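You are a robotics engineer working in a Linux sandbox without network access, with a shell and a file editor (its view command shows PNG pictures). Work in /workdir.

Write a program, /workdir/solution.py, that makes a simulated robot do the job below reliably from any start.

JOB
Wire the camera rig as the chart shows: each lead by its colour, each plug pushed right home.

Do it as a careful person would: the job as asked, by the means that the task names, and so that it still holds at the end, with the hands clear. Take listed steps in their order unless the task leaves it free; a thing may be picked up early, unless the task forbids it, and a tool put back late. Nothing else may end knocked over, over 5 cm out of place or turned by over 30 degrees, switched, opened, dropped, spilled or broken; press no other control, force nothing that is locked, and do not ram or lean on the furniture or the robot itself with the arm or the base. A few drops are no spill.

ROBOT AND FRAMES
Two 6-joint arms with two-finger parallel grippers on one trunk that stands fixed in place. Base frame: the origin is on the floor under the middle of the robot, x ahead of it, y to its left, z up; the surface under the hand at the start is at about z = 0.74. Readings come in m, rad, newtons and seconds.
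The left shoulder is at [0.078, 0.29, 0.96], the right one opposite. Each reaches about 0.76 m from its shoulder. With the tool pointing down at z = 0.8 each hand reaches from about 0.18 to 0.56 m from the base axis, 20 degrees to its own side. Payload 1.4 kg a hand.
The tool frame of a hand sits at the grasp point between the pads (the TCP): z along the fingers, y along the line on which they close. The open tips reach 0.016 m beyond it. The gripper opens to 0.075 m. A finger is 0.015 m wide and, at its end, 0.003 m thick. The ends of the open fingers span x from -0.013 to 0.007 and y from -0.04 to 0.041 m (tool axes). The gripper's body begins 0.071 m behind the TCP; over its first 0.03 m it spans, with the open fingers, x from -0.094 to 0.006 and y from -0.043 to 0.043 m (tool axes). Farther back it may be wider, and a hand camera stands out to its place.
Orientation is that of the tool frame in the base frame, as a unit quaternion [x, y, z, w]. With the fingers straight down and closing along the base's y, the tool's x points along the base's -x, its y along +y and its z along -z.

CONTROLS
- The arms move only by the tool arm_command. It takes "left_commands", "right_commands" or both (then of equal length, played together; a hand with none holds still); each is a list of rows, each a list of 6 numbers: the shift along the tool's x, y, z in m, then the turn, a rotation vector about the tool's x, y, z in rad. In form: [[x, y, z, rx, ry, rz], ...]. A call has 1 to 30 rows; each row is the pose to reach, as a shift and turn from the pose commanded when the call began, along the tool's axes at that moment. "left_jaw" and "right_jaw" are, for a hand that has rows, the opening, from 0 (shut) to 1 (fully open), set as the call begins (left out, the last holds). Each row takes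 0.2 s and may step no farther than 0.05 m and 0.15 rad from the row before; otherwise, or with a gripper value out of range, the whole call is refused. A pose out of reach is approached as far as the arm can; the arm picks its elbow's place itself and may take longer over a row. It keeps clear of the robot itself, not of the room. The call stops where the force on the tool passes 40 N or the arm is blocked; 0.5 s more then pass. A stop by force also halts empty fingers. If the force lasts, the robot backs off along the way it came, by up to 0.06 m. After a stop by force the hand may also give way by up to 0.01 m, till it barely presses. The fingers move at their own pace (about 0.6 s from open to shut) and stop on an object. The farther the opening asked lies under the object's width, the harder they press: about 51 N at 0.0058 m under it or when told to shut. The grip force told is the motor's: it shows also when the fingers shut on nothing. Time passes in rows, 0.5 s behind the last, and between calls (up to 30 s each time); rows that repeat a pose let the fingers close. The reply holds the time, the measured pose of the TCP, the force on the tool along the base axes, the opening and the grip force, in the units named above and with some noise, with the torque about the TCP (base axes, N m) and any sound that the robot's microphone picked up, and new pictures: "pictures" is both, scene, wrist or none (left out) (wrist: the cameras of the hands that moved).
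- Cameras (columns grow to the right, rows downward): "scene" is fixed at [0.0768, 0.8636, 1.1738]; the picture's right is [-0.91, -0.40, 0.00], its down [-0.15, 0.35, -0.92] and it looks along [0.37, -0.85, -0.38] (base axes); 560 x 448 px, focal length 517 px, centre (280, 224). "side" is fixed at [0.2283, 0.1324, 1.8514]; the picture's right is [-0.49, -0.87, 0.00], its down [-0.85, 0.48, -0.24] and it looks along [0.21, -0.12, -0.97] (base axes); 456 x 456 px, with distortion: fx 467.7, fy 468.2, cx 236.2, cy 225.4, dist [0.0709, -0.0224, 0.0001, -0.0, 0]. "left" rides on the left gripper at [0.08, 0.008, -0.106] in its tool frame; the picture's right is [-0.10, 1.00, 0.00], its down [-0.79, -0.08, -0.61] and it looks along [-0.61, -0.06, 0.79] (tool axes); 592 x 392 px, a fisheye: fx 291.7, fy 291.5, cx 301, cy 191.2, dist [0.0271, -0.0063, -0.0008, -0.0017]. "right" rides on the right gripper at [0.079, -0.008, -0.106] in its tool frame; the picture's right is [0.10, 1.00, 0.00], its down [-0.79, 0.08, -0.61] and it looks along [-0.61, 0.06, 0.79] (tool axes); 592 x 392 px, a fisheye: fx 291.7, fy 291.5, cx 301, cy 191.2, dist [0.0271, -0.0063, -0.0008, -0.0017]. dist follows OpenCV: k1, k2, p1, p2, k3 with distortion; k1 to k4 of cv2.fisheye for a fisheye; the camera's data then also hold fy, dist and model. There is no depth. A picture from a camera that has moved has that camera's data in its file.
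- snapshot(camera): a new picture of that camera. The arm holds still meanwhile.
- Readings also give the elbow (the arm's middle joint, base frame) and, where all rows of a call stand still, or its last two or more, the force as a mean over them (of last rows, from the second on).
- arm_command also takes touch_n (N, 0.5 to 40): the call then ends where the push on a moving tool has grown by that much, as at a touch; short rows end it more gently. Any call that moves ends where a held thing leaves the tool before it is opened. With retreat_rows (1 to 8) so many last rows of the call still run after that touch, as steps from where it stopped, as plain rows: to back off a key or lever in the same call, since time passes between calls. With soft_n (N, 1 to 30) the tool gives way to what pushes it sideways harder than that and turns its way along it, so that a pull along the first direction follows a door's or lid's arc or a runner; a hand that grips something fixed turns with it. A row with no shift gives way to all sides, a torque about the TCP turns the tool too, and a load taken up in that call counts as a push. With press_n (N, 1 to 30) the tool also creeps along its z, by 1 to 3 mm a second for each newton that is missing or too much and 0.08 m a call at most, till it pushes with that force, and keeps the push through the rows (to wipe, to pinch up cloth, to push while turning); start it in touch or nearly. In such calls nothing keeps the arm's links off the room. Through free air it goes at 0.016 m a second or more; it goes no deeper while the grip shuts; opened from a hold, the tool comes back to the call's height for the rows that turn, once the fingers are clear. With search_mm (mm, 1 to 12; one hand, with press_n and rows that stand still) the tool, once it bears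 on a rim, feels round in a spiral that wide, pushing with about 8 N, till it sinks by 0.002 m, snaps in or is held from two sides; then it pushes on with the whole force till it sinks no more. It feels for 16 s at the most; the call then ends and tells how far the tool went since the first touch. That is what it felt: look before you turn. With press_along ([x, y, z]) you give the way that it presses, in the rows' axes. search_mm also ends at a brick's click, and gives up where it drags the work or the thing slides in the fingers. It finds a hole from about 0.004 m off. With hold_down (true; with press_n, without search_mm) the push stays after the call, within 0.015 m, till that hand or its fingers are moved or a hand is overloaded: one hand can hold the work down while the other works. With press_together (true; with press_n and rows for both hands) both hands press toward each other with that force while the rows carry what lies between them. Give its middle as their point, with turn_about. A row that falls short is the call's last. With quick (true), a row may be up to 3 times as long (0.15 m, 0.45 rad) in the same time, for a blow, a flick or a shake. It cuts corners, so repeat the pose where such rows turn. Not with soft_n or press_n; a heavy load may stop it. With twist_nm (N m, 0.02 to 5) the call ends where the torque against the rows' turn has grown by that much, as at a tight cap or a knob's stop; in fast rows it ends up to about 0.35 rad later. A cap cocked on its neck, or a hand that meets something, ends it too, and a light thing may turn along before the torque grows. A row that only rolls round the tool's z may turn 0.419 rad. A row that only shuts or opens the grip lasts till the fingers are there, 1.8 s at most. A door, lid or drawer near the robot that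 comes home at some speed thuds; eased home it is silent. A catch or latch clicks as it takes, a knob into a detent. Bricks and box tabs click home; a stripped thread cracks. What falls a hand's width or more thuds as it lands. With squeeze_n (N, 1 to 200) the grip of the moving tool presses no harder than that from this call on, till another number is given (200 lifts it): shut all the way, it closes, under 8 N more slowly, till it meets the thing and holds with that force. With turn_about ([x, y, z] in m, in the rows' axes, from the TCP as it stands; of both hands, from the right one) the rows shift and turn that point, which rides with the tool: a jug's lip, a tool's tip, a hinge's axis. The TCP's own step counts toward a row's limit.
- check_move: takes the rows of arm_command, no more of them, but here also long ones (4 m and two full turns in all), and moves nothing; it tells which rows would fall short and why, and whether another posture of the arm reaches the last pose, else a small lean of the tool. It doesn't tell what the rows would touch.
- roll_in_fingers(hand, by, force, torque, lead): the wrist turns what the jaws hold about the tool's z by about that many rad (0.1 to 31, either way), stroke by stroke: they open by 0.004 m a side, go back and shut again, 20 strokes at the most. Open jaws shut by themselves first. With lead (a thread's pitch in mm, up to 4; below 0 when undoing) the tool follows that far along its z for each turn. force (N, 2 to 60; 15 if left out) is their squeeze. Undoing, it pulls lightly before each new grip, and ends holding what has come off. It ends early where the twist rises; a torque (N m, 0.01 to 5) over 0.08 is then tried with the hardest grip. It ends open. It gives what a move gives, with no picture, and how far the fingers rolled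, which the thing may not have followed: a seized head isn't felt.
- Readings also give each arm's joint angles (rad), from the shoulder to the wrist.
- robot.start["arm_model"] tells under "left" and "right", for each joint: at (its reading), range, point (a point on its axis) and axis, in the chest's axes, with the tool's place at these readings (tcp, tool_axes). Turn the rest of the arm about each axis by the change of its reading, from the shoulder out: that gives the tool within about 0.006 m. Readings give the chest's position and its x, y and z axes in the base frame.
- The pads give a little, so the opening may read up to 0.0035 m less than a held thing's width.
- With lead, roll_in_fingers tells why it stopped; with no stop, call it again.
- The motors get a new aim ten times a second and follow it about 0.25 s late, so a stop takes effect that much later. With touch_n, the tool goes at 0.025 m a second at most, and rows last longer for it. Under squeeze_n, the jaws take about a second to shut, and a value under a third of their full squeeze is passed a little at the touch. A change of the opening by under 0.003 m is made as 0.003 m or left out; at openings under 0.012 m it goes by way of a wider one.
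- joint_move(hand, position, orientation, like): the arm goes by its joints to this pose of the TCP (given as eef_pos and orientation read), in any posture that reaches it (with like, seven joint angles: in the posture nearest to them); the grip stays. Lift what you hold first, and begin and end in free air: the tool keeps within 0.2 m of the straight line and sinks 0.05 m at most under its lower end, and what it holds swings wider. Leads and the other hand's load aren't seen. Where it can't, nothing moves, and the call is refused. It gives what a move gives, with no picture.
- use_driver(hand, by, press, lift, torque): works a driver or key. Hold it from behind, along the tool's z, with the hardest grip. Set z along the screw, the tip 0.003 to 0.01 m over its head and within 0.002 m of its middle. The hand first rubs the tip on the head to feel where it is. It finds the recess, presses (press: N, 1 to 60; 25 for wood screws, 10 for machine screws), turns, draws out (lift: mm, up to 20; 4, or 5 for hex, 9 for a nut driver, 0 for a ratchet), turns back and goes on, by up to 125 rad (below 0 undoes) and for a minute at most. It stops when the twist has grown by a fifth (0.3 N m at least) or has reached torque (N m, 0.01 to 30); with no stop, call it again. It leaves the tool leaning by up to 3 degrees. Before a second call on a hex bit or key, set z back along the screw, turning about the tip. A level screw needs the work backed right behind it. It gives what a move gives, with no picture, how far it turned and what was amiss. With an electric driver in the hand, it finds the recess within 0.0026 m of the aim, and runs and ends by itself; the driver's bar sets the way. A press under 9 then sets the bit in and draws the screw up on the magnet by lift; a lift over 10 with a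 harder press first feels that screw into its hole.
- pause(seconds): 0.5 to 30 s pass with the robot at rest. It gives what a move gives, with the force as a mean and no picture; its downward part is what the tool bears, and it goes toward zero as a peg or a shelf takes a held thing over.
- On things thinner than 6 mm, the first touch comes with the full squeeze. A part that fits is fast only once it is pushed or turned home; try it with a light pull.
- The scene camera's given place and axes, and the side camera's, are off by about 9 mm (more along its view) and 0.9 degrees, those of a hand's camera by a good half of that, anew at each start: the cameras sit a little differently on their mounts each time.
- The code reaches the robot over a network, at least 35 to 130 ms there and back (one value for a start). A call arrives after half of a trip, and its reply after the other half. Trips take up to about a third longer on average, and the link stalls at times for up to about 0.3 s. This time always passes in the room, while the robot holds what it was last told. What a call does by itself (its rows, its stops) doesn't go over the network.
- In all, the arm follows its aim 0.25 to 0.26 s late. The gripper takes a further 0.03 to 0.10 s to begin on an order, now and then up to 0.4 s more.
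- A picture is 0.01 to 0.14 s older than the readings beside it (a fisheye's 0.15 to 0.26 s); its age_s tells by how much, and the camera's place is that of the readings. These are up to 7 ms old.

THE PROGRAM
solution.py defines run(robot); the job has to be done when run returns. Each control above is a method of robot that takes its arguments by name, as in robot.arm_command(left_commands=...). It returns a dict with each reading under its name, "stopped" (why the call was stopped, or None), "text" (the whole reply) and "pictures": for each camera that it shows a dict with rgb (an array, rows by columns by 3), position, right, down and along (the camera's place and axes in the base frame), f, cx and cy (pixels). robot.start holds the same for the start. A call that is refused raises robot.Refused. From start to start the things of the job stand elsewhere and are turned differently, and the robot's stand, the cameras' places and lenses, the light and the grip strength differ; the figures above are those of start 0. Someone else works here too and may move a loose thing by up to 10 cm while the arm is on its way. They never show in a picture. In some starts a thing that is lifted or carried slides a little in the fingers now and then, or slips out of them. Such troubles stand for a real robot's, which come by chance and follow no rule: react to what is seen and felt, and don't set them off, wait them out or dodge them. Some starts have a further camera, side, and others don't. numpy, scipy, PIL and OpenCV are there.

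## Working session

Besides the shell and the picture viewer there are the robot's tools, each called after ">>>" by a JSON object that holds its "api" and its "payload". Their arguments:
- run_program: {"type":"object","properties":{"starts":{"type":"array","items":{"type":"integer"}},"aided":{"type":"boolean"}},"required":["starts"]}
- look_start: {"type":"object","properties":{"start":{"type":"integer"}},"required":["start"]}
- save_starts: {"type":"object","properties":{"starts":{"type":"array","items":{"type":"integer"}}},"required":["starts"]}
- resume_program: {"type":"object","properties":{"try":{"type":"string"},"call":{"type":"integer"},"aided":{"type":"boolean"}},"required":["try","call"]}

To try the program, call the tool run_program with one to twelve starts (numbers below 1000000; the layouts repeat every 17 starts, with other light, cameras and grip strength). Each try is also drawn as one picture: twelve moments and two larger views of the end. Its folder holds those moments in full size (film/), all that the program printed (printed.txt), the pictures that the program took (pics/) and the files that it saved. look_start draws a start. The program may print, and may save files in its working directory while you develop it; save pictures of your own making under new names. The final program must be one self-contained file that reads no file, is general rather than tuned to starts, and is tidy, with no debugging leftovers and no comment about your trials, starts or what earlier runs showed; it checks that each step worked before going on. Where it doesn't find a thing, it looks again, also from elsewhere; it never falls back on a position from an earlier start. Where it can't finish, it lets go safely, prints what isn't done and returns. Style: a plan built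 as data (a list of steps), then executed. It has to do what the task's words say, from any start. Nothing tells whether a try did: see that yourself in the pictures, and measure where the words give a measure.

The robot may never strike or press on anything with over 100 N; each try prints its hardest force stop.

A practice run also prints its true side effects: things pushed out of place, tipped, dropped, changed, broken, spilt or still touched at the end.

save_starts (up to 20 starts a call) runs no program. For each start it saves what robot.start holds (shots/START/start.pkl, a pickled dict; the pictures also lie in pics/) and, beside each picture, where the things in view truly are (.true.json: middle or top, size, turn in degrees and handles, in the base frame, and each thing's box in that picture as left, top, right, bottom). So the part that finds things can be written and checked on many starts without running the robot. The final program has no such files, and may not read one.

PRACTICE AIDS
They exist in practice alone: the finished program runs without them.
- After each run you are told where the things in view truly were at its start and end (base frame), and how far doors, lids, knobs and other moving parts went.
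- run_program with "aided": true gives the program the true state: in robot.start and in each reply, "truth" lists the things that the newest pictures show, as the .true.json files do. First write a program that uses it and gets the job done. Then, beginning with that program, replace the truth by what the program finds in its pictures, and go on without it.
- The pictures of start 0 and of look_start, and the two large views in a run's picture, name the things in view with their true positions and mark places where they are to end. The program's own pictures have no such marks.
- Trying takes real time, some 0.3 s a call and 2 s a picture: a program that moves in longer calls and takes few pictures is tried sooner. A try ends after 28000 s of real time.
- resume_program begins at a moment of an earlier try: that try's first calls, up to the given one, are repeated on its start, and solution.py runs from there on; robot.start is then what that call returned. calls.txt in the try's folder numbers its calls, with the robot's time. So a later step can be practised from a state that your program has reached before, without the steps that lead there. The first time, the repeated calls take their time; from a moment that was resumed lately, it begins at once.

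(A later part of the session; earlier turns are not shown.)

View /workdir/v/b.png

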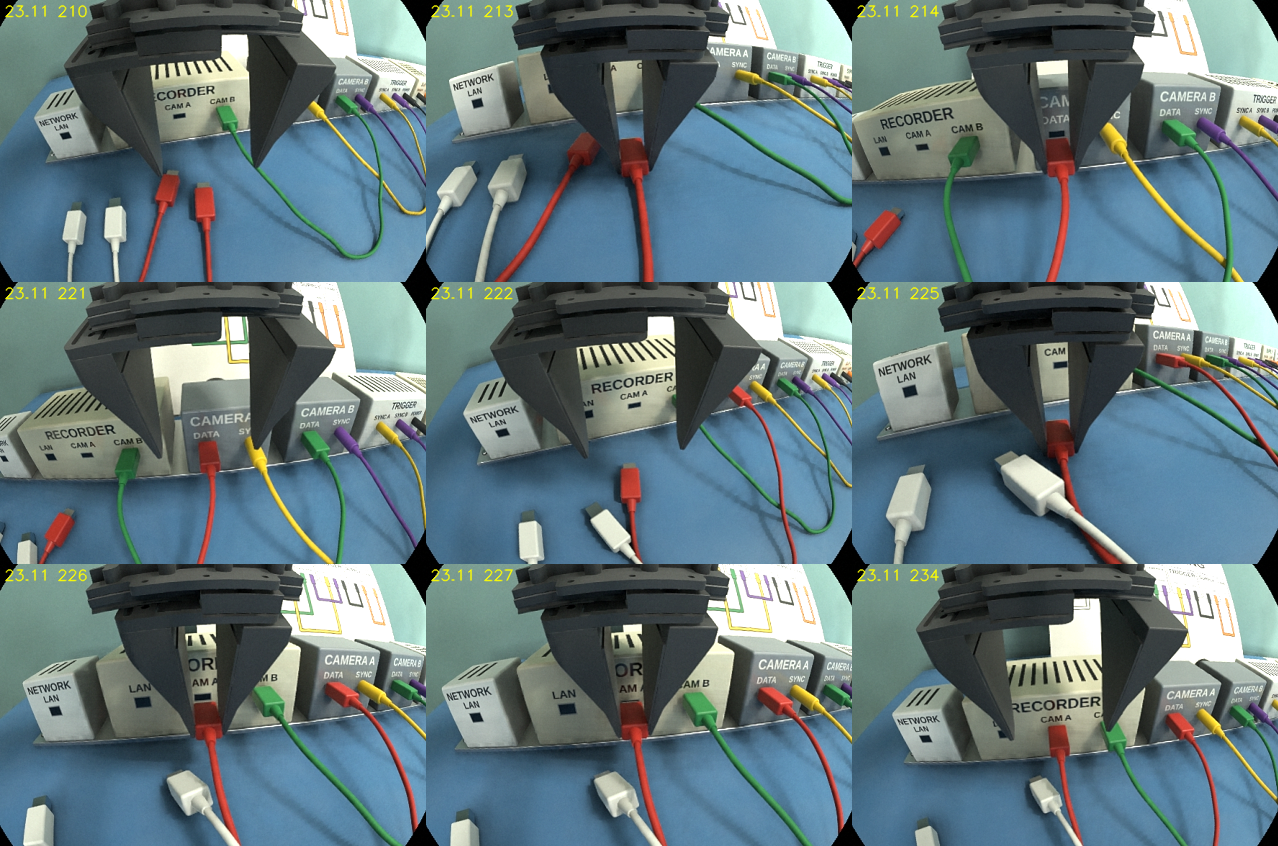

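View /workdir/v/a.png

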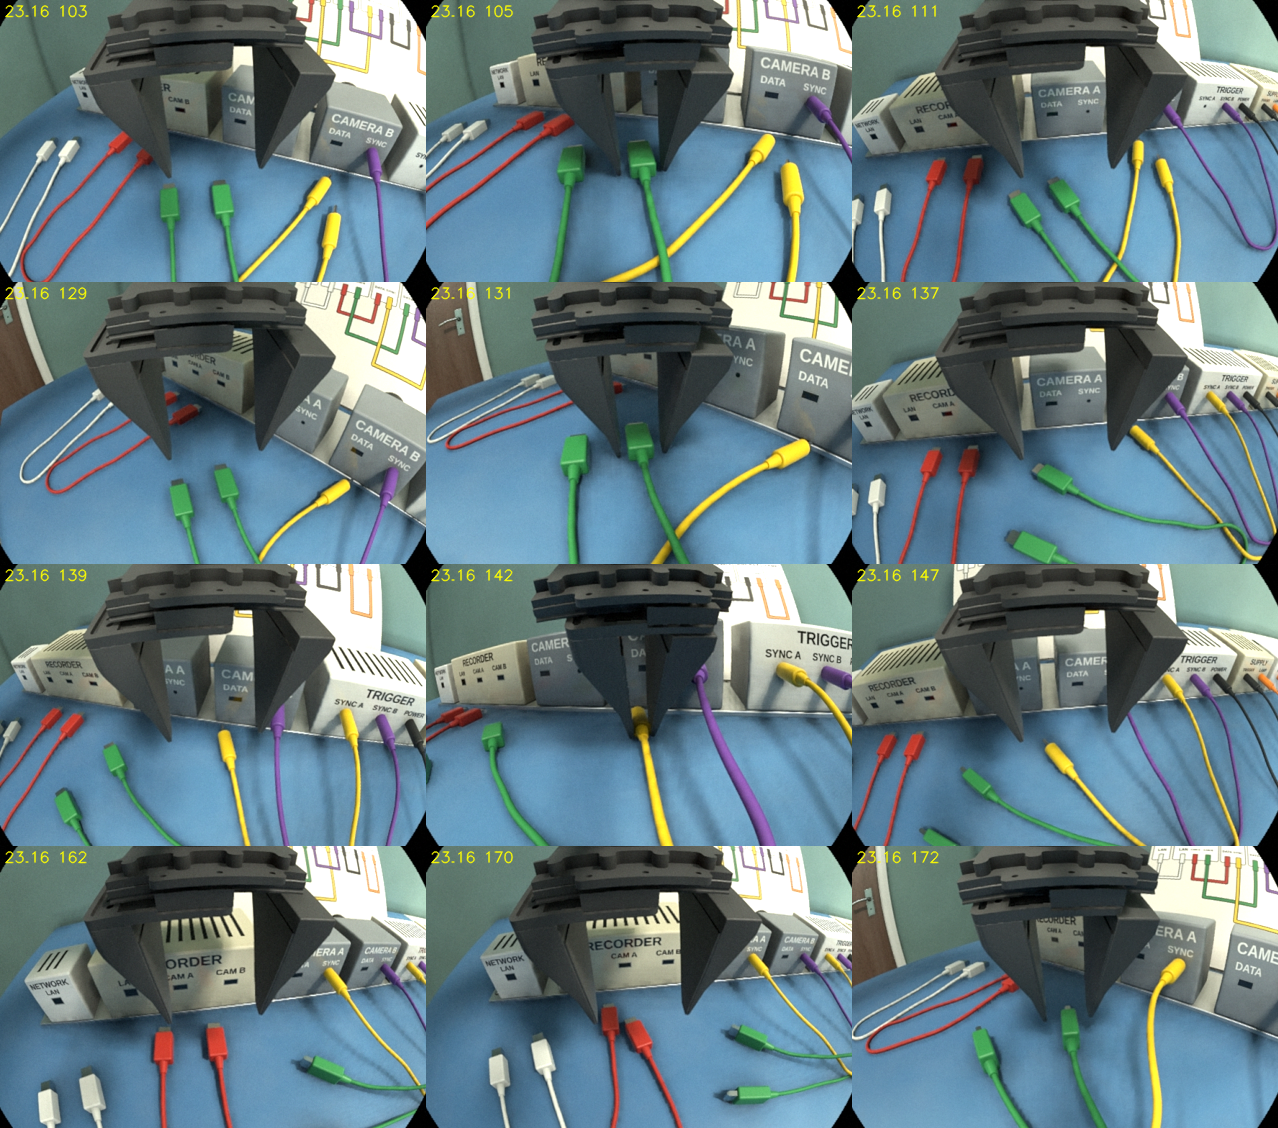

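```bash
cd /workdir && wc -l lib.py job.py && cat lib.py
```

```text
  922 lib.py
  765 job.py
 1687 total
"""Wires the camera rig: seven leads, fourteen plugs.

Everything is worked out in the rig's frame: the origin lies in the middle of the
devices' fronts at socket height, x points into the fronts, y to the left, z up.
"""
import contextlib
import copy
import itertools
import re
from collections import Counter

import cv2
import numpy as np
from scipy.ndimage import gaussian_filter1d
from scipy.spatial.transform import Rotation

MM = 0.001
DEG = np.pi / 180

# ------------------------------------------------------------------ geometry


def rotation(vector):
    return cv2.Rodrigues(np.asarray(vector, float))[0]


def skew(v):
    return np.array([[0, -v[2], v[1]], [v[2], 0, -v[0]], [-v[1], v[0], 0]])


class Pose:
    """A rigid frame: origin p and axes R (as columns)."""

    def __init__(self, p=(0, 0, 0), R=np.eye(3)):
        self.p, self.R = np.array(p, float), R

    def __matmul__(self, other):
        if isinstance(other, Pose):
            return Pose(self.p + self.R @ other.p, self.R @ other.R)
        return np.asarray(other) @ self.R.T + self.p

    def inv(self):
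        return Pose(-self.R.T @ self.p, self.R.T)

    def nudged(self, step):
        """Shifted by step[:3] and turned about its own origin by step[3:]."""
        return Pose(self.p + step[:3], rotation(step[3:]) @ self.R)

    def shifted(self, x=0.0, y=0.0, z=0.0):
        return Pose(self.p + (x, y, z), self.R)

    def minus(self, other):
        return np.r_[self.p - other.p, Rotation.from_matrix(self.R @ other.R.T).as_rotvec()]

    @property
    def yaw(self):
        return np.arctan2(-self.R[0, 1], self.R[1, 1])


def flat_pose(p, yaw=0.0):
    return Pose(p, rotation((0, 0, yaw)))


def tool_pose(p, yaw=0.0, tilt=0.0):
    """Fingers down and leaning forward by tilt, closing across the heading yaw."""
    return Pose(p, rotation((0, 0, yaw)) @ rotation((0, -tilt, 0)) @ np.diag([-1.0, 1.0, -1.0]))


class Lens:
    """The fisheye of a hand camera; points are in the camera's own axes."""

    def __init__(self, picture):
        self.f = np.array([picture["f"], picture.get("fy", picture["f"])])
        self.centre = np.array([picture["cx"], picture["cy"]])
        self.k = np.asarray(picture["dist"], float)

    def pixels(self, q):
        r = np.hypot(q[..., 0], q[..., 1]) + 1e-12
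        t = np.arctan2(r, q[..., 2])
        s, k = t * t, self.k
        bent = t * (1 + s * (k[0] + s * (k[1] + s * (k[2] + s * k[3]))))
        return q[..., :2] * (bent / r)[..., None] * self.f + self.centre

    def slopes(self, q):
        """How the pixels change with the points: n x 2 x 3."""
        here = self.pixels(q)
        return np.stack([(self.pixels(q + d) - here) / 1e-6 for d in np.eye(3) * 1e-6], -1)

    def motion_slopes(self, camera, points, pivot):
        """How the pixels of points change as they shift and turn about pivot: n x 2 x 6."""
        shift = self.slopes(camera.inv() @ points) @ camera.R.T
        return np.concatenate([shift, np.cross((points - pivot)[:, None], shift)], -1)


def sample(image, uv, mode=cv2.INTER_CUBIC):
    uv = np.asarray(uv, np.float32)
    if uv.ndim == 2:
        return cv2.remap(image, uv[:, None], None, mode)[:, 0]
    return cv2.remap(image, uv, None, mode)


def find_edges(image, uv, normals, reach):
    """Offset along each normal of the steepest fall of the image, and its strength.

    In an image of several channels any change counts as a fall.
    """
    t = np.arange(-reach - 2, reach + 2.01, 0.25)
    line = uv[:, None] + t[None, :, None] * normals[:, None]
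    side = 0.7 * normals[:, None, ::-1] * [1, -1]
    profile = sum(sample(image, line + k * side) for k in (-1, 0, 1)) / 3
    fall = -4 * gaussian_filter1d(profile, 2.0, axis=1, order=1)
    if fall.ndim == 3:
        fall = np.linalg.norm(fall, axis=2)
    i, rows = fall[:, 8:-8].argmax(1) + 8, np.arange(len(uv))
    a, b, c = fall[rows, i - 1], fall[rows, i], fall[rows, i + 1]
    offset = t[i] + 0.25 * np.clip(0.5 * (a - c) / np.minimum(a + c - 2 * b, -1e-6), -1, 1)
    return offset, np.where((i > 8) & (i < len(t) - 9), b, 0)


# ------------------------------------------------------------------- the rig

TABLE_Z = -41.8 * MM

# name: kind, y in mm, width of its lettering in mm
SOCKETS = {
    "NETWORK/LAN": ("lan", 386.5, 18.0),
    "RECORDER/LAN": ("lan", 296.5, 18.0),
    "RECORDER/CAM A": ("usb", 246.5, 28.45),
    "RECORDER/CAM B": ("usb", 196.5, 28.45),
    "CAMERA A/DATA": ("usb", 122.5, 23.5),
    "CAMERA A/SYNC": ("jack", 80.5, 24.2),
    "CAMERA B/DATA": ("usb", 17.5, 23.5),
    "CAMERA B/SYNC": ("jack", -24.5, 24.2),
    "TRIGGER/SYNC A": ("jack", -96.5, 32.8),
    "TRIGGER/SYNC B": ("jack", -141.5, 32.8),
    "TRIGGER/POWER": ("dc", -186.5, 32.7),
    "SUPPLY/TRIGGER": ("dc", -262.5, 34.7),
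    "SUPPLY/LAMP": ("dc", -310.5, 25.4),
    "LAMP/POWER": ("dc", -386.5, 32.7),
}
# name: y, z, width and height of its title in mm, light (1) or dark (-1) lettering
DEVICES = {
    "NETWORK": (386.5, 23.7, 53.2, 7.8, -1),
    "RECORDER": (246.5, 27.8, 81.5, 10.5, -1),
    "CAMERA A": (101.5, 27.9, 69.2, 9.7, 1),
    "CAMERA B": (-3.5, 27.9, 68.6, 9.7, 1),
    "TRIGGER": (-141.2, 27.8, 65.2, 10.5, -1),
    "SUPPLY": (-286.5, 27.8, 55.5, 10.5, -1),
    "LAMP": (-386.5, 27.9, 40.8, 10.7, -1),
}
HOLES = {"lan": (13.3, 9.5), "usb": (13.5, 6.0), "jack": (4.8,), "dc": (6.8,)}

# letter: advance, left and right bearing, in thousandths of the type size
GLYPHS = {
    "A": (722, 25, 25), "B": (722, 67, 44), "C": (722, 41, 24), "D": (722, 67, 42),
    "E": (667, 67, 38), "G": (778, 41, 57), "I": (278, 67, 67), "K": (722, 67, 10),
    "L": (611, 67, 30), "M": (833, 67, 67), "N": (722, 67, 67), "O": (778, 41, 41),
    "P": (667, 67, 33), "R": (722, 67, 20), "S": (667, 29, 36), "T": (611, 11, 11),
    "U": (722, 60, 62), "W": (944, 0, 0), "Y": (667, 17, 17), " ": (278, 0, 0),
}
KERNING = {" A": -37, "AT": -74, "TA": -74, "LY": -92}


def lettering(text):
    """The text in bold sans capitals, cropped to its ink."""
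    strip, x = np.zeros((69, 100 * len(text)), np.float32), 0
    for i, letter in enumerate(text):
        advance, left, right = GLYPHS[letter]
        if letter != " ":
            ink = np.zeros((160, 200), np.uint8)
            cv2.putText(ink, letter, (30, 120), cv2.FONT_HERSHEY_SIMPLEX, 3.0, 255, 14, cv2.LINE_AA)
            u, v, w, h = cv2.boundingRect(ink)
            a, b = round((x + left) / 10), round((x + advance - right) / 10)
            glyph = cv2.resize(ink[v:v + h, u:u + w], (b - a, 69), interpolation=cv2.INTER_AREA)
            strip[:, a:b] = np.maximum(strip[:, a:b], glyph / 255)
        x += advance + KERNING.get(text[i:i + 2], 0)
    inked = np.flatnonzero(strip.any(0))
    return strip[:, inked[0]:inked[-1] + 1]


def summit(scores):
    """Column, row and height of the best score, or None if it lies on the border."""
    _, top, _, (x, y) = cv2.minMaxLoc(scores)
    if not (0 < x < scores.shape[1] - 1 and 0 < y < scores.shape[0] - 1):
        return None
    n = scores[y - 1:y + 2, x - 1:x + 2].astype(float)
    mixed = (n[2, 2] + n[0, 0] - n[0, 2] - n[2, 0]) / 4
    curve = np.array([[n[1, 2] + n[1, 0] - 2 * top, mixed], [mixed, n[2, 1] + n[0, 1] - 2 * top]])
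    if np.linalg.det(curve) <= 0:
        return None
    slope = np.array([n[1, 2] - n[1, 0], n[2, 1] - n[0, 1]]) / 2
    dx, dy = np.clip(-np.linalg.solve(curve, slope), -1, 1)
    return x + dx, y + dy, top


class Front:
    """A drawing of the rig's front, cut into patches that can be found in pictures."""

    CELL, LEFT, TOP = 0.5, 450.0, 54.0
    SHAPE = (200, 1800)

    def __init__(self):
        self.patches = []
        fine = np.zeros((4 * self.SHAPE[0], 4 * self.SHAPE[1]), np.float32)
        for name, (y, z, width, height, shade) in DEVICES.items():
            self._write(fine, name, y, z, width, height, shade, -0.5)
        for name, (kind, y, width) in SOCKETS.items():
            device, label = name.split("/")
            height = 5.5 if label == "TRIGGER" else 6.7
            self._write(fine, label, y + 0.1, 13.0, width, height, DEVICES[device][4], 0.0)
            self._punch(fine, y, HOLES[kind])
        self.drawing = cv2.resize(fine, self.SHAPE[::-1], interpolation=cv2.INTER_AREA)
        self.points = np.array([patch[:3] for patch in self.patches]) * MM

    def _fine_place(self, y, z):
        return (self.LEFT - y) * 4 / self.CELL + 1.5, (self.TOP - z) * 4 / self.CELL + 1.5

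    def _write(self, fine, text, y, z, width, height, shade, x):
        ink = lettering(text)
        (u, v), (rows, columns) = self._fine_place(y, z), ink.shape
        su, sv = width * 4 / self.CELL / columns, height * 4 / self.CELL / rows
        warp = np.array([[su, 0, u - su * (columns - 1) / 2], [0, sv, v - sv * (rows - 1) / 2]])
        fine += shade * cv2.warpAffine(ink, warp, fine.shape[::-1])
        n = max(1, round(width / 13))
        for j in range(n):
            self.patches.append((x, y + width * (0.5 - (j + 0.5) / n), z, width / n / 2 + 1.5, height / 2 + 2))

    def _punch(self, fine, y, size):
        u, v = self._fine_place(y, 0.0)
        u0, v0 = int(u) - 80, int(v) - 60
        du, dv = np.meshgrid(np.arange(160) + u0 - u, np.arange(120) + v0 - v)
        half = np.array(size) * 2 / self.CELL + 0.5
        if len(size) == 1:
            hole = np.clip(half[0] - np.hypot(du, dv), 0, 1)
        else:
            hole = np.clip(half[0] - abs(du), 0, 1) * np.clip(half[1] - abs(dv), 0, 1)
        fine[v0:v0 + 120, u0:u0 + 160] -= hole
        self.patches.append((0.0, y, 0.0, size[0] / 2 + 3.5, size[-1] / 2 + 3.5))

    def match(self, view, camera, reach):
        """Rig points, the pixels where they are seen and weights, searched within reach mm."""
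        rows, columns = self.SHAPE
        y, z = np.meshgrid(self.LEFT - (4 * np.arange(columns // 4) + 1.5) * self.CELL,
                           self.TOP - (4 * np.arange(rows // 4) + 1.5) * self.CELL)
        uv = view.project(np.stack([0 * y, y, z], -1) * MM, camera).astype(np.float32)
        uv = cv2.resize(uv, (columns, rows))
        flat, free = sample(view.gray, uv), sample(view.open, uv, cv2.INTER_NEAREST)
        found, r = [], int(reach / self.CELL)
        for i, (_, y, z, half_w, half_h) in enumerate(self.patches):
            u, v = round((self.LEFT - y) / self.CELL), round((self.TOP - z) / self.CELL)
            a, b = int(half_w / self.CELL), int(half_h / self.CELL)
            su, sv = np.linalg.norm(uv[v, u + 1] - uv[v, u]), np.linalg.norm(uv[v + 1, u] - uv[v, u])
            if min(su, sv) < 0.55 * self.CELL or free[v - b:v + b + 1, u - a:u + a + 1].mean() < 0.97:
                continue
            pattern = self.drawing[v - b - 8:v + b + 9, u - a - 8:u + a + 9]
            pattern = cv2.GaussianBlur(pattern, (0, 0), 0.8 / su, sigmaY=0.8 / sv)[8:-8, 8:-8]
            window = flat[v - b - r:v + b + r + 1, u - a - r:u + a + r + 1]
            peak = summit(cv2.matchTemplate(window, pattern, cv2.TM_CCOEFF_NORMED))
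            if peak and peak[2] > 0.6:
                found.append((i, y - (peak[0] - r) * self.CELL, z - (peak[1] - r) * self.CELL, peak[2]))
        found = np.array(found).reshape(-1, 4)
        seen = view.project(np.c_[0 * found[:, 0], found[:, 1:3]] * MM, camera)
        return self.points[found[:, 0].astype(int)], seen, ((found[:, 3] - 0.5) / 0.4) ** 2

    def track(self, view, expected, spread, reaches=(8, 3, 2), start=None):
        """The camera's pose, its covariance and the number of patches that agree."""
        camera, prior, noise = start or expected, np.linalg.inv(spread), 0.3
        covariance, agreeing = spread, 0
        for reach in reaches:
            points, seen, weights = self.match(view, camera, reach)
            if len(points) < 4:
                return expected, spread, 0
            for turn in range(12):
                miss = view.project(points, camera) - seen
                slopes = -view.lens.motion_slopes(camera, points, camera.p)
                tolerance = 2 * max(noise, reach * 0.6 ** turn)
                w = weights / (1 + (miss ** 2).sum(1) / tolerance ** 2) ** 2 / noise ** 2
                covariance = np.linalg.inv(np.einsum("n,nik,nil->kl", w, slopes, slopes) + prior)
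                pull = np.einsum("n,nik,ni->k", w, slopes, miss) + prior @ camera.minus(expected)
                camera = camera.nudged(-covariance @ pull)
            agreeing = int((np.linalg.norm(view.project(points, camera) - seen, axis=1) < 0.6).sum())
        return camera, covariance, agreeing

    def guesses(self, view, camera):
        """Likely poses of the rig in the frame of camera, found by the devices' titles."""
        step, found = 3 * self.CELL, []
        drawing = cv2.GaussianBlur(self.drawing, (0, 0), 2.4)[::3, ::3]
        ys, zs = np.arange(0.7, -0.7, -step * MM), np.arange(0.88, 0.69, -step * MM)
        for x, yaw in itertools.product(np.arange(0.44, 0.70, 0.015), (0.0, -0.15, 0.15)):
            wall = flat_pose((x, camera.p[1], 0), yaw)
            grid = np.stack(np.broadcast_arrays(0.0, ys[None], zs[:, None]), -1)
            flat = sample(view.gray, view.project(wall @ grid, camera))
            for y, _, width, _, _ in DEVICES.values():
                u, a = round((self.LEFT - y) / step), int((width / 2 + 5) / step)
                scores = cv2.matchTemplate(flat, drawing[12:42, u - a:u + a + 1], cv2.TM_CCOEFF_NORMED)
                _, score, _, (column, row) = cv2.minMaxLoc(scores)
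                origin = (0, ys[column + a] - y * MM, zs[row] - (self.TOP - 12 * step) * MM)
                found.append((score, wall @ Pose(origin)))
        return [pose for _, pose in sorted(found, key=lambda item: -item[0])[:8]]


# --------------------------------------------------------------- the fingers

# Outline of a finger as the hand camera sees it: x, distance from the pad, z (tool axes).
FINGER = MM * np.array([[6.5, 21.5, -46.3], [6.3, 7.5, -12.3], [6.2, 2.6, 15.7], [5.5, 0.1, 15.0],
                        [-4.4, 0.0, 14.5], [-17.6, 0.1, 0.7], [-40.3, 1.6, -24.8]])
FINGER_ROOT = MM * np.array([[-90, 0, -70], [6, 10, -68]])
PALM = MM * np.array(list(itertools.product((-94, -45, 6), (-46, 0, 46), (-69, -110))), float)


def finger_points(points, width, side):
    return (points + [0, width / 2, 0]) * [1, side, 1]


def gripper_points(width):
    """A cloud of points that fills the fingers and the gripper's body."""
    finger = np.vstack([FINGER, FINGER_ROOT, FINGER[-3:] + [0, 0.003, 0]])
    return np.array([a + (b - a) * share
                     for corners in (finger_points(finger, width, 1), finger_points(finger, width, -1), PALM)
                     for a, b in itertools.combinations(corners, 2) for share in np.linspace(0, 1, 7)])


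def finger_outline(width):
    """Points on both fingers' outlines and the outlines' directions there."""
    points, directions = [], []
    for side in (1, -1):
        corners = finger_points(FINGER, width, side)
< truncated lines 332-645 >
...sks[1] > masks[0]))
        scores = cv2.matchTemplate(windows[0], core, cv2.TM_CCORR) - cv2.matchTemplate(windows[1], rim, cv2.TM_CCORR)
        _, score, _, (u, v) = cv2.minMaxLoc(scores / core.sum())
        return score, middle.shifted(spot[0] + (u - 10) * MM, spot[1] + (v - 10) * MM)


# ------------------------------------------------------------------ the arms

JOINTS = [0, 1, 3, 4, 5, 6]
ELBOW = 2


class Chain:
    """An arm's kinematics in the base frame."""

    def __init__(self, start, side):
        model = start["arm_model"][side]
        chest = Pose(start["chest position"], np.array(start["chest axes"], float).T)
        self.rest = np.array(model["at"])[JOINTS]
        self.limits = np.array(model["range"])[JOINTS]
        self.points = chest @ np.array(model["point"])[JOINTS]
        axes = np.array(model["axis"])[JOINTS] @ chest.R.T
        self.axes = axes / np.linalg.norm(axes, axis=1)[:, None]
        tool = chest @ Pose(model["tcp"], np.array(model["tool_axes"]).T)
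        self.tool = Pose(tool.p, Rotation.from_matrix(tool.R).as_matrix())

    def forward(self, q):
        """The tool's pose and its Jacobian."""
        link, points, axes = Pose(), [], []
        for axis, point, angle in zip(self.axes, self.points, q - self.rest):
            points.append(link @ point)
            axes.append(link.R @ axis)
            turn = rotation(axis * angle)
            link = link @ Pose(point - turn @ point, turn)
        tool = link @ self.tool
        return tool, np.vstack([np.cross(axes, tool.p - np.array(points)).T, np.transpose(axes)])

    def inverse(self, pose, q):
        """Joint angles near q that come as close to pose as the arm can."""
        for _ in range(30):
            tool, slopes = self.forward(q)
            miss = pose.minus(tool)
            if abs(miss).max() < 1e-6:
                break
            step = np.linalg.solve(slopes.T @ slopes + 1e-5 * np.eye(6), slopes.T @ miss)
            q = np.clip(q + step * min(1, 0.3 / abs(step).max()), *self.limits.T)
        return q


class Hand:
    """One arm with its camera.

    The joints' readings are off by a steady bias and by play that changes as they move;
    a Kalman filter estimates both, and the base's pose in the rig's frame, from pictures.
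    """

    PLAY = np.array([2.0, 2.0, 2.0, 3.0, 2.5, 2.5]) * 1e-3
    BACKLASH = np.array([2.8, 1.1, 0.5, 0.5, 0.5, 0.5]) * 1e-3
    FRICTION = np.array([2.8, 13.0, 4.8, 5.0, 5.6, 3.5]) * 1e-3
    STIFFNESS = np.array([80.0, 80.0, 80.0, 10.0, 10.0, 10.0])

    def __init__(self, robot, side, front):
        self.robot, self.side, self.front = robot, side, front
        self.sign = 1 if side == "left" else -1
        self.chain = Chain(robot.start, side)
        self.q = self.motors = self.chain.rest
        self.state = np.zeros(12)
        self.spread = np.diag(np.r_[np.full(6, 0.035), self.PLAY, 0.03, 0.03, 0.02, 0.003, 0.003, 0.06] ** 2)
        self.base = Pose()
        self.sag, self.drag = np.zeros(6), self.FRICTION + self.BACKLASH
        self.lag_spread = np.array([np.diag([0.25 * drag, 0.3 * drag]) ** 2 for drag in self.drag])
        self.load, self.sounds, self.stopped, self.adrift = None, [], None, False
        self.read(robot.start)
        self.aim, self.commanded = self.q, self.chain.forward(self.q)[0]
        picture = robot.start["pictures"][side]
        axes = Rotation.from_matrix(np.array([picture[k] for k in ("right", "down", "along")]).T)
        self.mount = self.commanded.inv() @ Pose(picture["position"], axes.as_matrix())
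        self.table = TABLE_RGB

    def read(self, reply, aims=()):
        """Takes in the readings of a reply; aims tell the way that the motors went to get there."""
        self.reply = reply
        reading = Pose(reply[self.side + "_eef_pos"], Rotation.from_quat(reply[self.side + "_orientation"]).as_matrix())
        counts = np.array(reply[self.side + "_joint angles"])[JOINTS]
        tool, slopes = self.chain.forward(counts)
        weights = np.repeat([0.12 * MM, 0.0008], 3) ** -2
        normal = slopes.T @ (weights[:, None] * slopes) + np.eye(6) / 0.0006 ** 2
        motors = counts + np.linalg.solve(normal, slopes.T @ (weights * reading.minus(tool)))
        q, self.motors = self._follow(aims, motors), motors
        kept = np.r_[np.ones(6), np.exp(-abs(q - self.q) / 0.02 - 0.05), np.ones(6)]
        self.state = self.state * kept[:12]
        self.spread = self.spread * np.outer(kept, kept)
        self.spread[6:12, 6:12] += np.diag(self.PLAY ** 2 * (1 - kept[6:12] ** 2))
        self.spread[:6, :6] += np.eye(6) * 1e-5 * np.linalg.norm(q - self.q)
        self.q = q
        self.width = reply[self.side + "_gripper_width"]
        self.force = self.base.R @ reply.get(self.side + "_mean force", reply[self.side + "_contact_force"])

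    def _follow(self, aims, motors):
        """Where the links have come to, as they trail the motors by the gears' backlash."""
        path, friction, q = [self.motors], self.drag - self.BACKLASH, self.q
        for aim in aims:
            path.append(np.clip(path[-1], aim + self.sag - friction, aim + self.sag + friction))
        travel = np.cumsum(abs(np.diff(path, axis=0, prepend=path[:1])), 0)
        for place in (*(path + (motors - path[-1]) * travel / (travel[-1] + 1e-9)), motors):
            q = np.clip(q, place - self.BACKLASH, place + self.BACKLASH)
        return q

    @property
    def bias(self):
        return self.state[:6] + self.state[6:]

    @property
    def tool(self):
        """Where the fingers truly are, in the rig's frame."""
        return self.base @ self.chain.forward(self.q + self.bias)[0]

    def joints_for(self, pose, near=None):
        """Joint readings at which the fingers are at pose."""
        return self.chain.inverse(self.base.inv() @ pose, (self.q if near is None else near) + self.bias) - self.bias

    def _camera_model(self):
        """The camera's expected pose, and how it changes with the filter's state."""
        tool, slopes = self.chain.forward(self.q + self.bias)
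        camera = tool @ self.mount
        slopes[:3] -= skew(camera.p - tool.p) @ slopes[3:]
        slopes = np.vstack([self.base.R @ slopes[:3], self.base.R @ slopes[3:]])
        camera = self.base @ camera
        by_base = np.eye(6)
        by_base[:3, 3:] = -skew(camera.p - self.base.p)
        return camera, np.hstack([slopes, slopes, by_base])

    def view(self, picture):
        table = table_colour(picture["rgb"])
        self.table = self.table if table is None else table
        view = View(picture, self.mount, self.width, self.table)
        view.camera = self.tool @ self.mount
        return view

    def sight(self, view, least=6):
        """Corrects the filter by the rig's lettering in view; tells whether enough of it was found."""
        expected, slopes = self._camera_model()
        spread = slopes @ self.spread @ slopes.T
        camera, covariance, view.patches = self.front.track(view, expected, spread)
        view.sighted = view.patches >= least
        if view.sighted:
            gain = self.spread @ slopes.T @ np.linalg.inv(spread)
            for _ in range(3):
                step = gain @ camera.minus(self._camera_model()[0])
                self.state, self.base = self.state + step[:12], self.base.nudged(step[12:])
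            self.spread = self.spread - gain @ (spread - covariance) @ gain.T
        view.camera = self.tool @ self.mount
        return view.sighted

    def find_rig(self, view):
        """Looks for the rig anywhere in view; tells whether it was found."""
        loose, best = np.diag(np.repeat([0.03, 0.05], 3) ** 2), (0, None)
        for rig in self.front.guesses(view, view.camera):
            camera, _, patches = self.front.track(view, rig.inv() @ view.camera, loose, (8, 8, 4, 2))
            best = max(best, (patches, camera), key=lambda item: item[0])
        if best[0] < 16:
            return False
        self.base = Pose(best[1].p - view.camera.p)
        _, slopes = self._camera_model()
        gain = self.spread @ slopes.T @ np.linalg.inv(slopes @ self.spread @ slopes.T)
        for _ in range(5):
            step = gain @ best[1].minus(self._camera_model()[0])
            self.state, self.base = self.state + step[:12], self.base.nudged(step[12:])
        if not self.sight(view):
            self.state, self.base = np.zeros(12), Pose()
        return view.sighted

    def reaches(self, pose, margin=0.01):
        """Whether the arm reaches pose with some room to spare, clear of the trunk and the other arm."""
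        wrist = self.base.inv() @ pose @ np.array([0.05, 0, -0.16])
        if wrist[0] < 0.215 or self.sign * wrist[1] < -0.13:
            return False
        outward = pose.p - self.base @ self.chain.points[1]
        far = pose.shifted(*(margin * outward / np.linalg.norm(outward)))
        q = self.joints_for(far, self.chain.rest)
        miss = far.minus(self.base @ self.chain.forward(q + self.bias)[0])
        return abs(miss).max() < 1e-4 and abs(q[:, None] - self.chain.limits).min() > 0.06 and q[ELBOW] > 0.5

    def send(self, aims, jaw=None, look=False, free=0, **options):
        """Plays joint aims as rows, the first free of them in free air; gives the view at their end if look is set."""
        rows, last = [], self.commanded
        longest = np.array([0.048, 0.145]) * (3 if options.get("quick") else 1)
        for k, aim in enumerate(aims):
            span = self.chain.forward(aim)[0].minus(last)
            n = max(1, int(np.ceil((np.linalg.norm(span.reshape(2, 3), axis=1) / longest).max())))
            rows += [(last.nudged(span * (i + 1) / n), k) for i in range(n)]
            last = rows[-1][0]
        if jaw is not None:
            options[self.side + "_jaw"] = float(np.clip(jaw / 0.075, 0, 1))
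        self.stopped = None
        while rows and not self.stopped:
            part, rows = rows[:30], rows[30:]
            options[self.side + "_commands"] = [(self.commanded.inv() @ pose).minus(Pose()).tolist() for pose, _ in part]
            reply = self.robot.arm_command(pictures="wrist" if look and not rows else "none", **options)
            self.aim, self.commanded, short = aims[part[-1][1]], part[-1][0], "out of reach" in reply["text"]
            self.stopped = reply["stopped"] or short
            self.read(reply, [aims[k] for _, k in part if k < free and not self.stopped])
            self.sounds += re.findall(r"[a-z]+", str(reply.get("heard", "")))
        if self.stopped:
            self.aim, self.commanded, self.adrift = self.motors, self.chain.forward(self.motors)[0], True
            if short:
                self.resync()
        if look:
            pictures = (self.robot.snapshot(camera=self.side) if rows else reply)["pictures"]
            return self.view(pictures[self.side])

    def resync(self):
        """A stop leaves the commanded pose known only roughly; this sets it anew. The hand must be in free air."""
        if self.adrift:
            with contextlib.suppress(self.robot.Refused):
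                self.read(self.robot.joint_move(
                    hand=self.side, position=self.commanded.p.tolist(), like=list(self.reply[self.side + "_joint angles"]),
                    orientation=Rotation.from_matrix(self.commanded.R).as_quat().tolist()))
                self.adrift = False

    def heard(self, *sounds):
        """Whether one of these sounds came since they were last asked for."""
        before, self.sounds = self.sounds, [sound for sound in self.sounds if sound not in sounds]
        return before != self.sounds

    def lead_for(self, force, point):
        """How far the joints' aims must lead for the tool to press with force at point."""
        tool, slopes = self.chain.forward(self.q + self.bias)
        force, arm = self.base.R.T @ force, self.base.inv() @ point - tool.p
        return slopes.T @ np.r_[force, np.cross(arm, force)] / self.STIFFNESS

    def _lines(self, waypoints, slow=0):
        """Joint readings along straight lines through poses, leg by leg; the last legs, slow of them, go gently."""
        legs, last = [[self.q]], self.tool
        for i, pose in enumerate(waypoints):
            span, leg = pose.minus(last), legs[-1][-1:]
            stride = 0.005 if i >= len(waypoints) - slow else 0.035
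            n = int(np.ceil(max(np.linalg.norm(span[:3]) / stride, np.linalg.norm(span[3:]) / 0.1, 1)))
            for k in range(1, n + 1):
                leg.append(self.joints_for(last.nudged(span * k / n), leg[-1]))
            legs.append(leg[1:])
            last = pose
        return legs

    def _led(self, path):
        """Aims that lead each joint by its friction along a path of readings."""
        return [q - self.sag + np.clip((q - before) / 5e-4, -1, 1) * self.drag for before, q in zip(path, path[1:])]

    def _play(self, aims, press=None, hold=2, **options):
        """Plays aims in free air and stays at the last; press is a further lead on the joints there."""
        rows = aims + ([] if press is None else [aims[-1] + press / 2, aims[-1] + press])
        return self.send(rows + rows[-1:] * hold, free=len(aims), **options)

    def move(self, *waypoints, slow=0, press=None, **options):
        """Goes in straight lines through poses."""
        legs = self._lines(waypoints, slow)
        path = sum(legs, [])
        view = self._play(self._led(path), press, **options)
        if press is None and not self.adrift:
            moved = (abs(path[-1] - legs[-2][-1]) > 0.008) & (abs(path[-1] - path[-2]) > 5e-4)
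            self._learn(self.aim - self.q, np.sign(path[-1] - path[-2]), moved)
        return view

    def land(self, *waypoints, press=None):
        """Takes a run at the last, short leg, so that the play of every joint is taken up the same way each time."""
        path = sum(self._lines(waypoints[:-2]), [])
        start, goal = (self.joints_for(pose, path[-1]) for pose in waypoints[-2:])
        way = np.where(goal > start, 1, -1)
        swing = start - way * np.maximum(abs(goal - start), 0.007)
        aims = self._led(path) + [swing - self.sag - way * self.drag] * 2
        aims += [start + (goal - start) * share - self.sag + way * self.drag for share in (0, 0, 1 / 3, 2 / 3, 1)]
        return self._play(aims, press, look=True)

    def _learn(self, lag, way, moved):
        """Adapts the sag and friction of the joints that moved to how far they lag."""
        for j in np.flatnonzero(moved):
            slope, spread = np.array([-1.0, way[j]]), self.lag_spread[j] + np.diag([3e-4, 2e-4]) ** 2
            doubt = np.sqrt(slope @ spread @ slope + 0.003 ** 2)
            gain = spread @ slope / doubt ** 2
            step = gain * np.clip(lag[j] - slope @ (self.sag[j], self.drag[j]), -2 * doubt, 2 * doubt)
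            self.sag[j], self.drag[j] = self.sag[j] + step[0], max(self.drag[j] + step[1], self.BACKLASH[j] + 0.001)
            self.lag_spread[j] = spread - np.outer(gain, slope @ spread)
```

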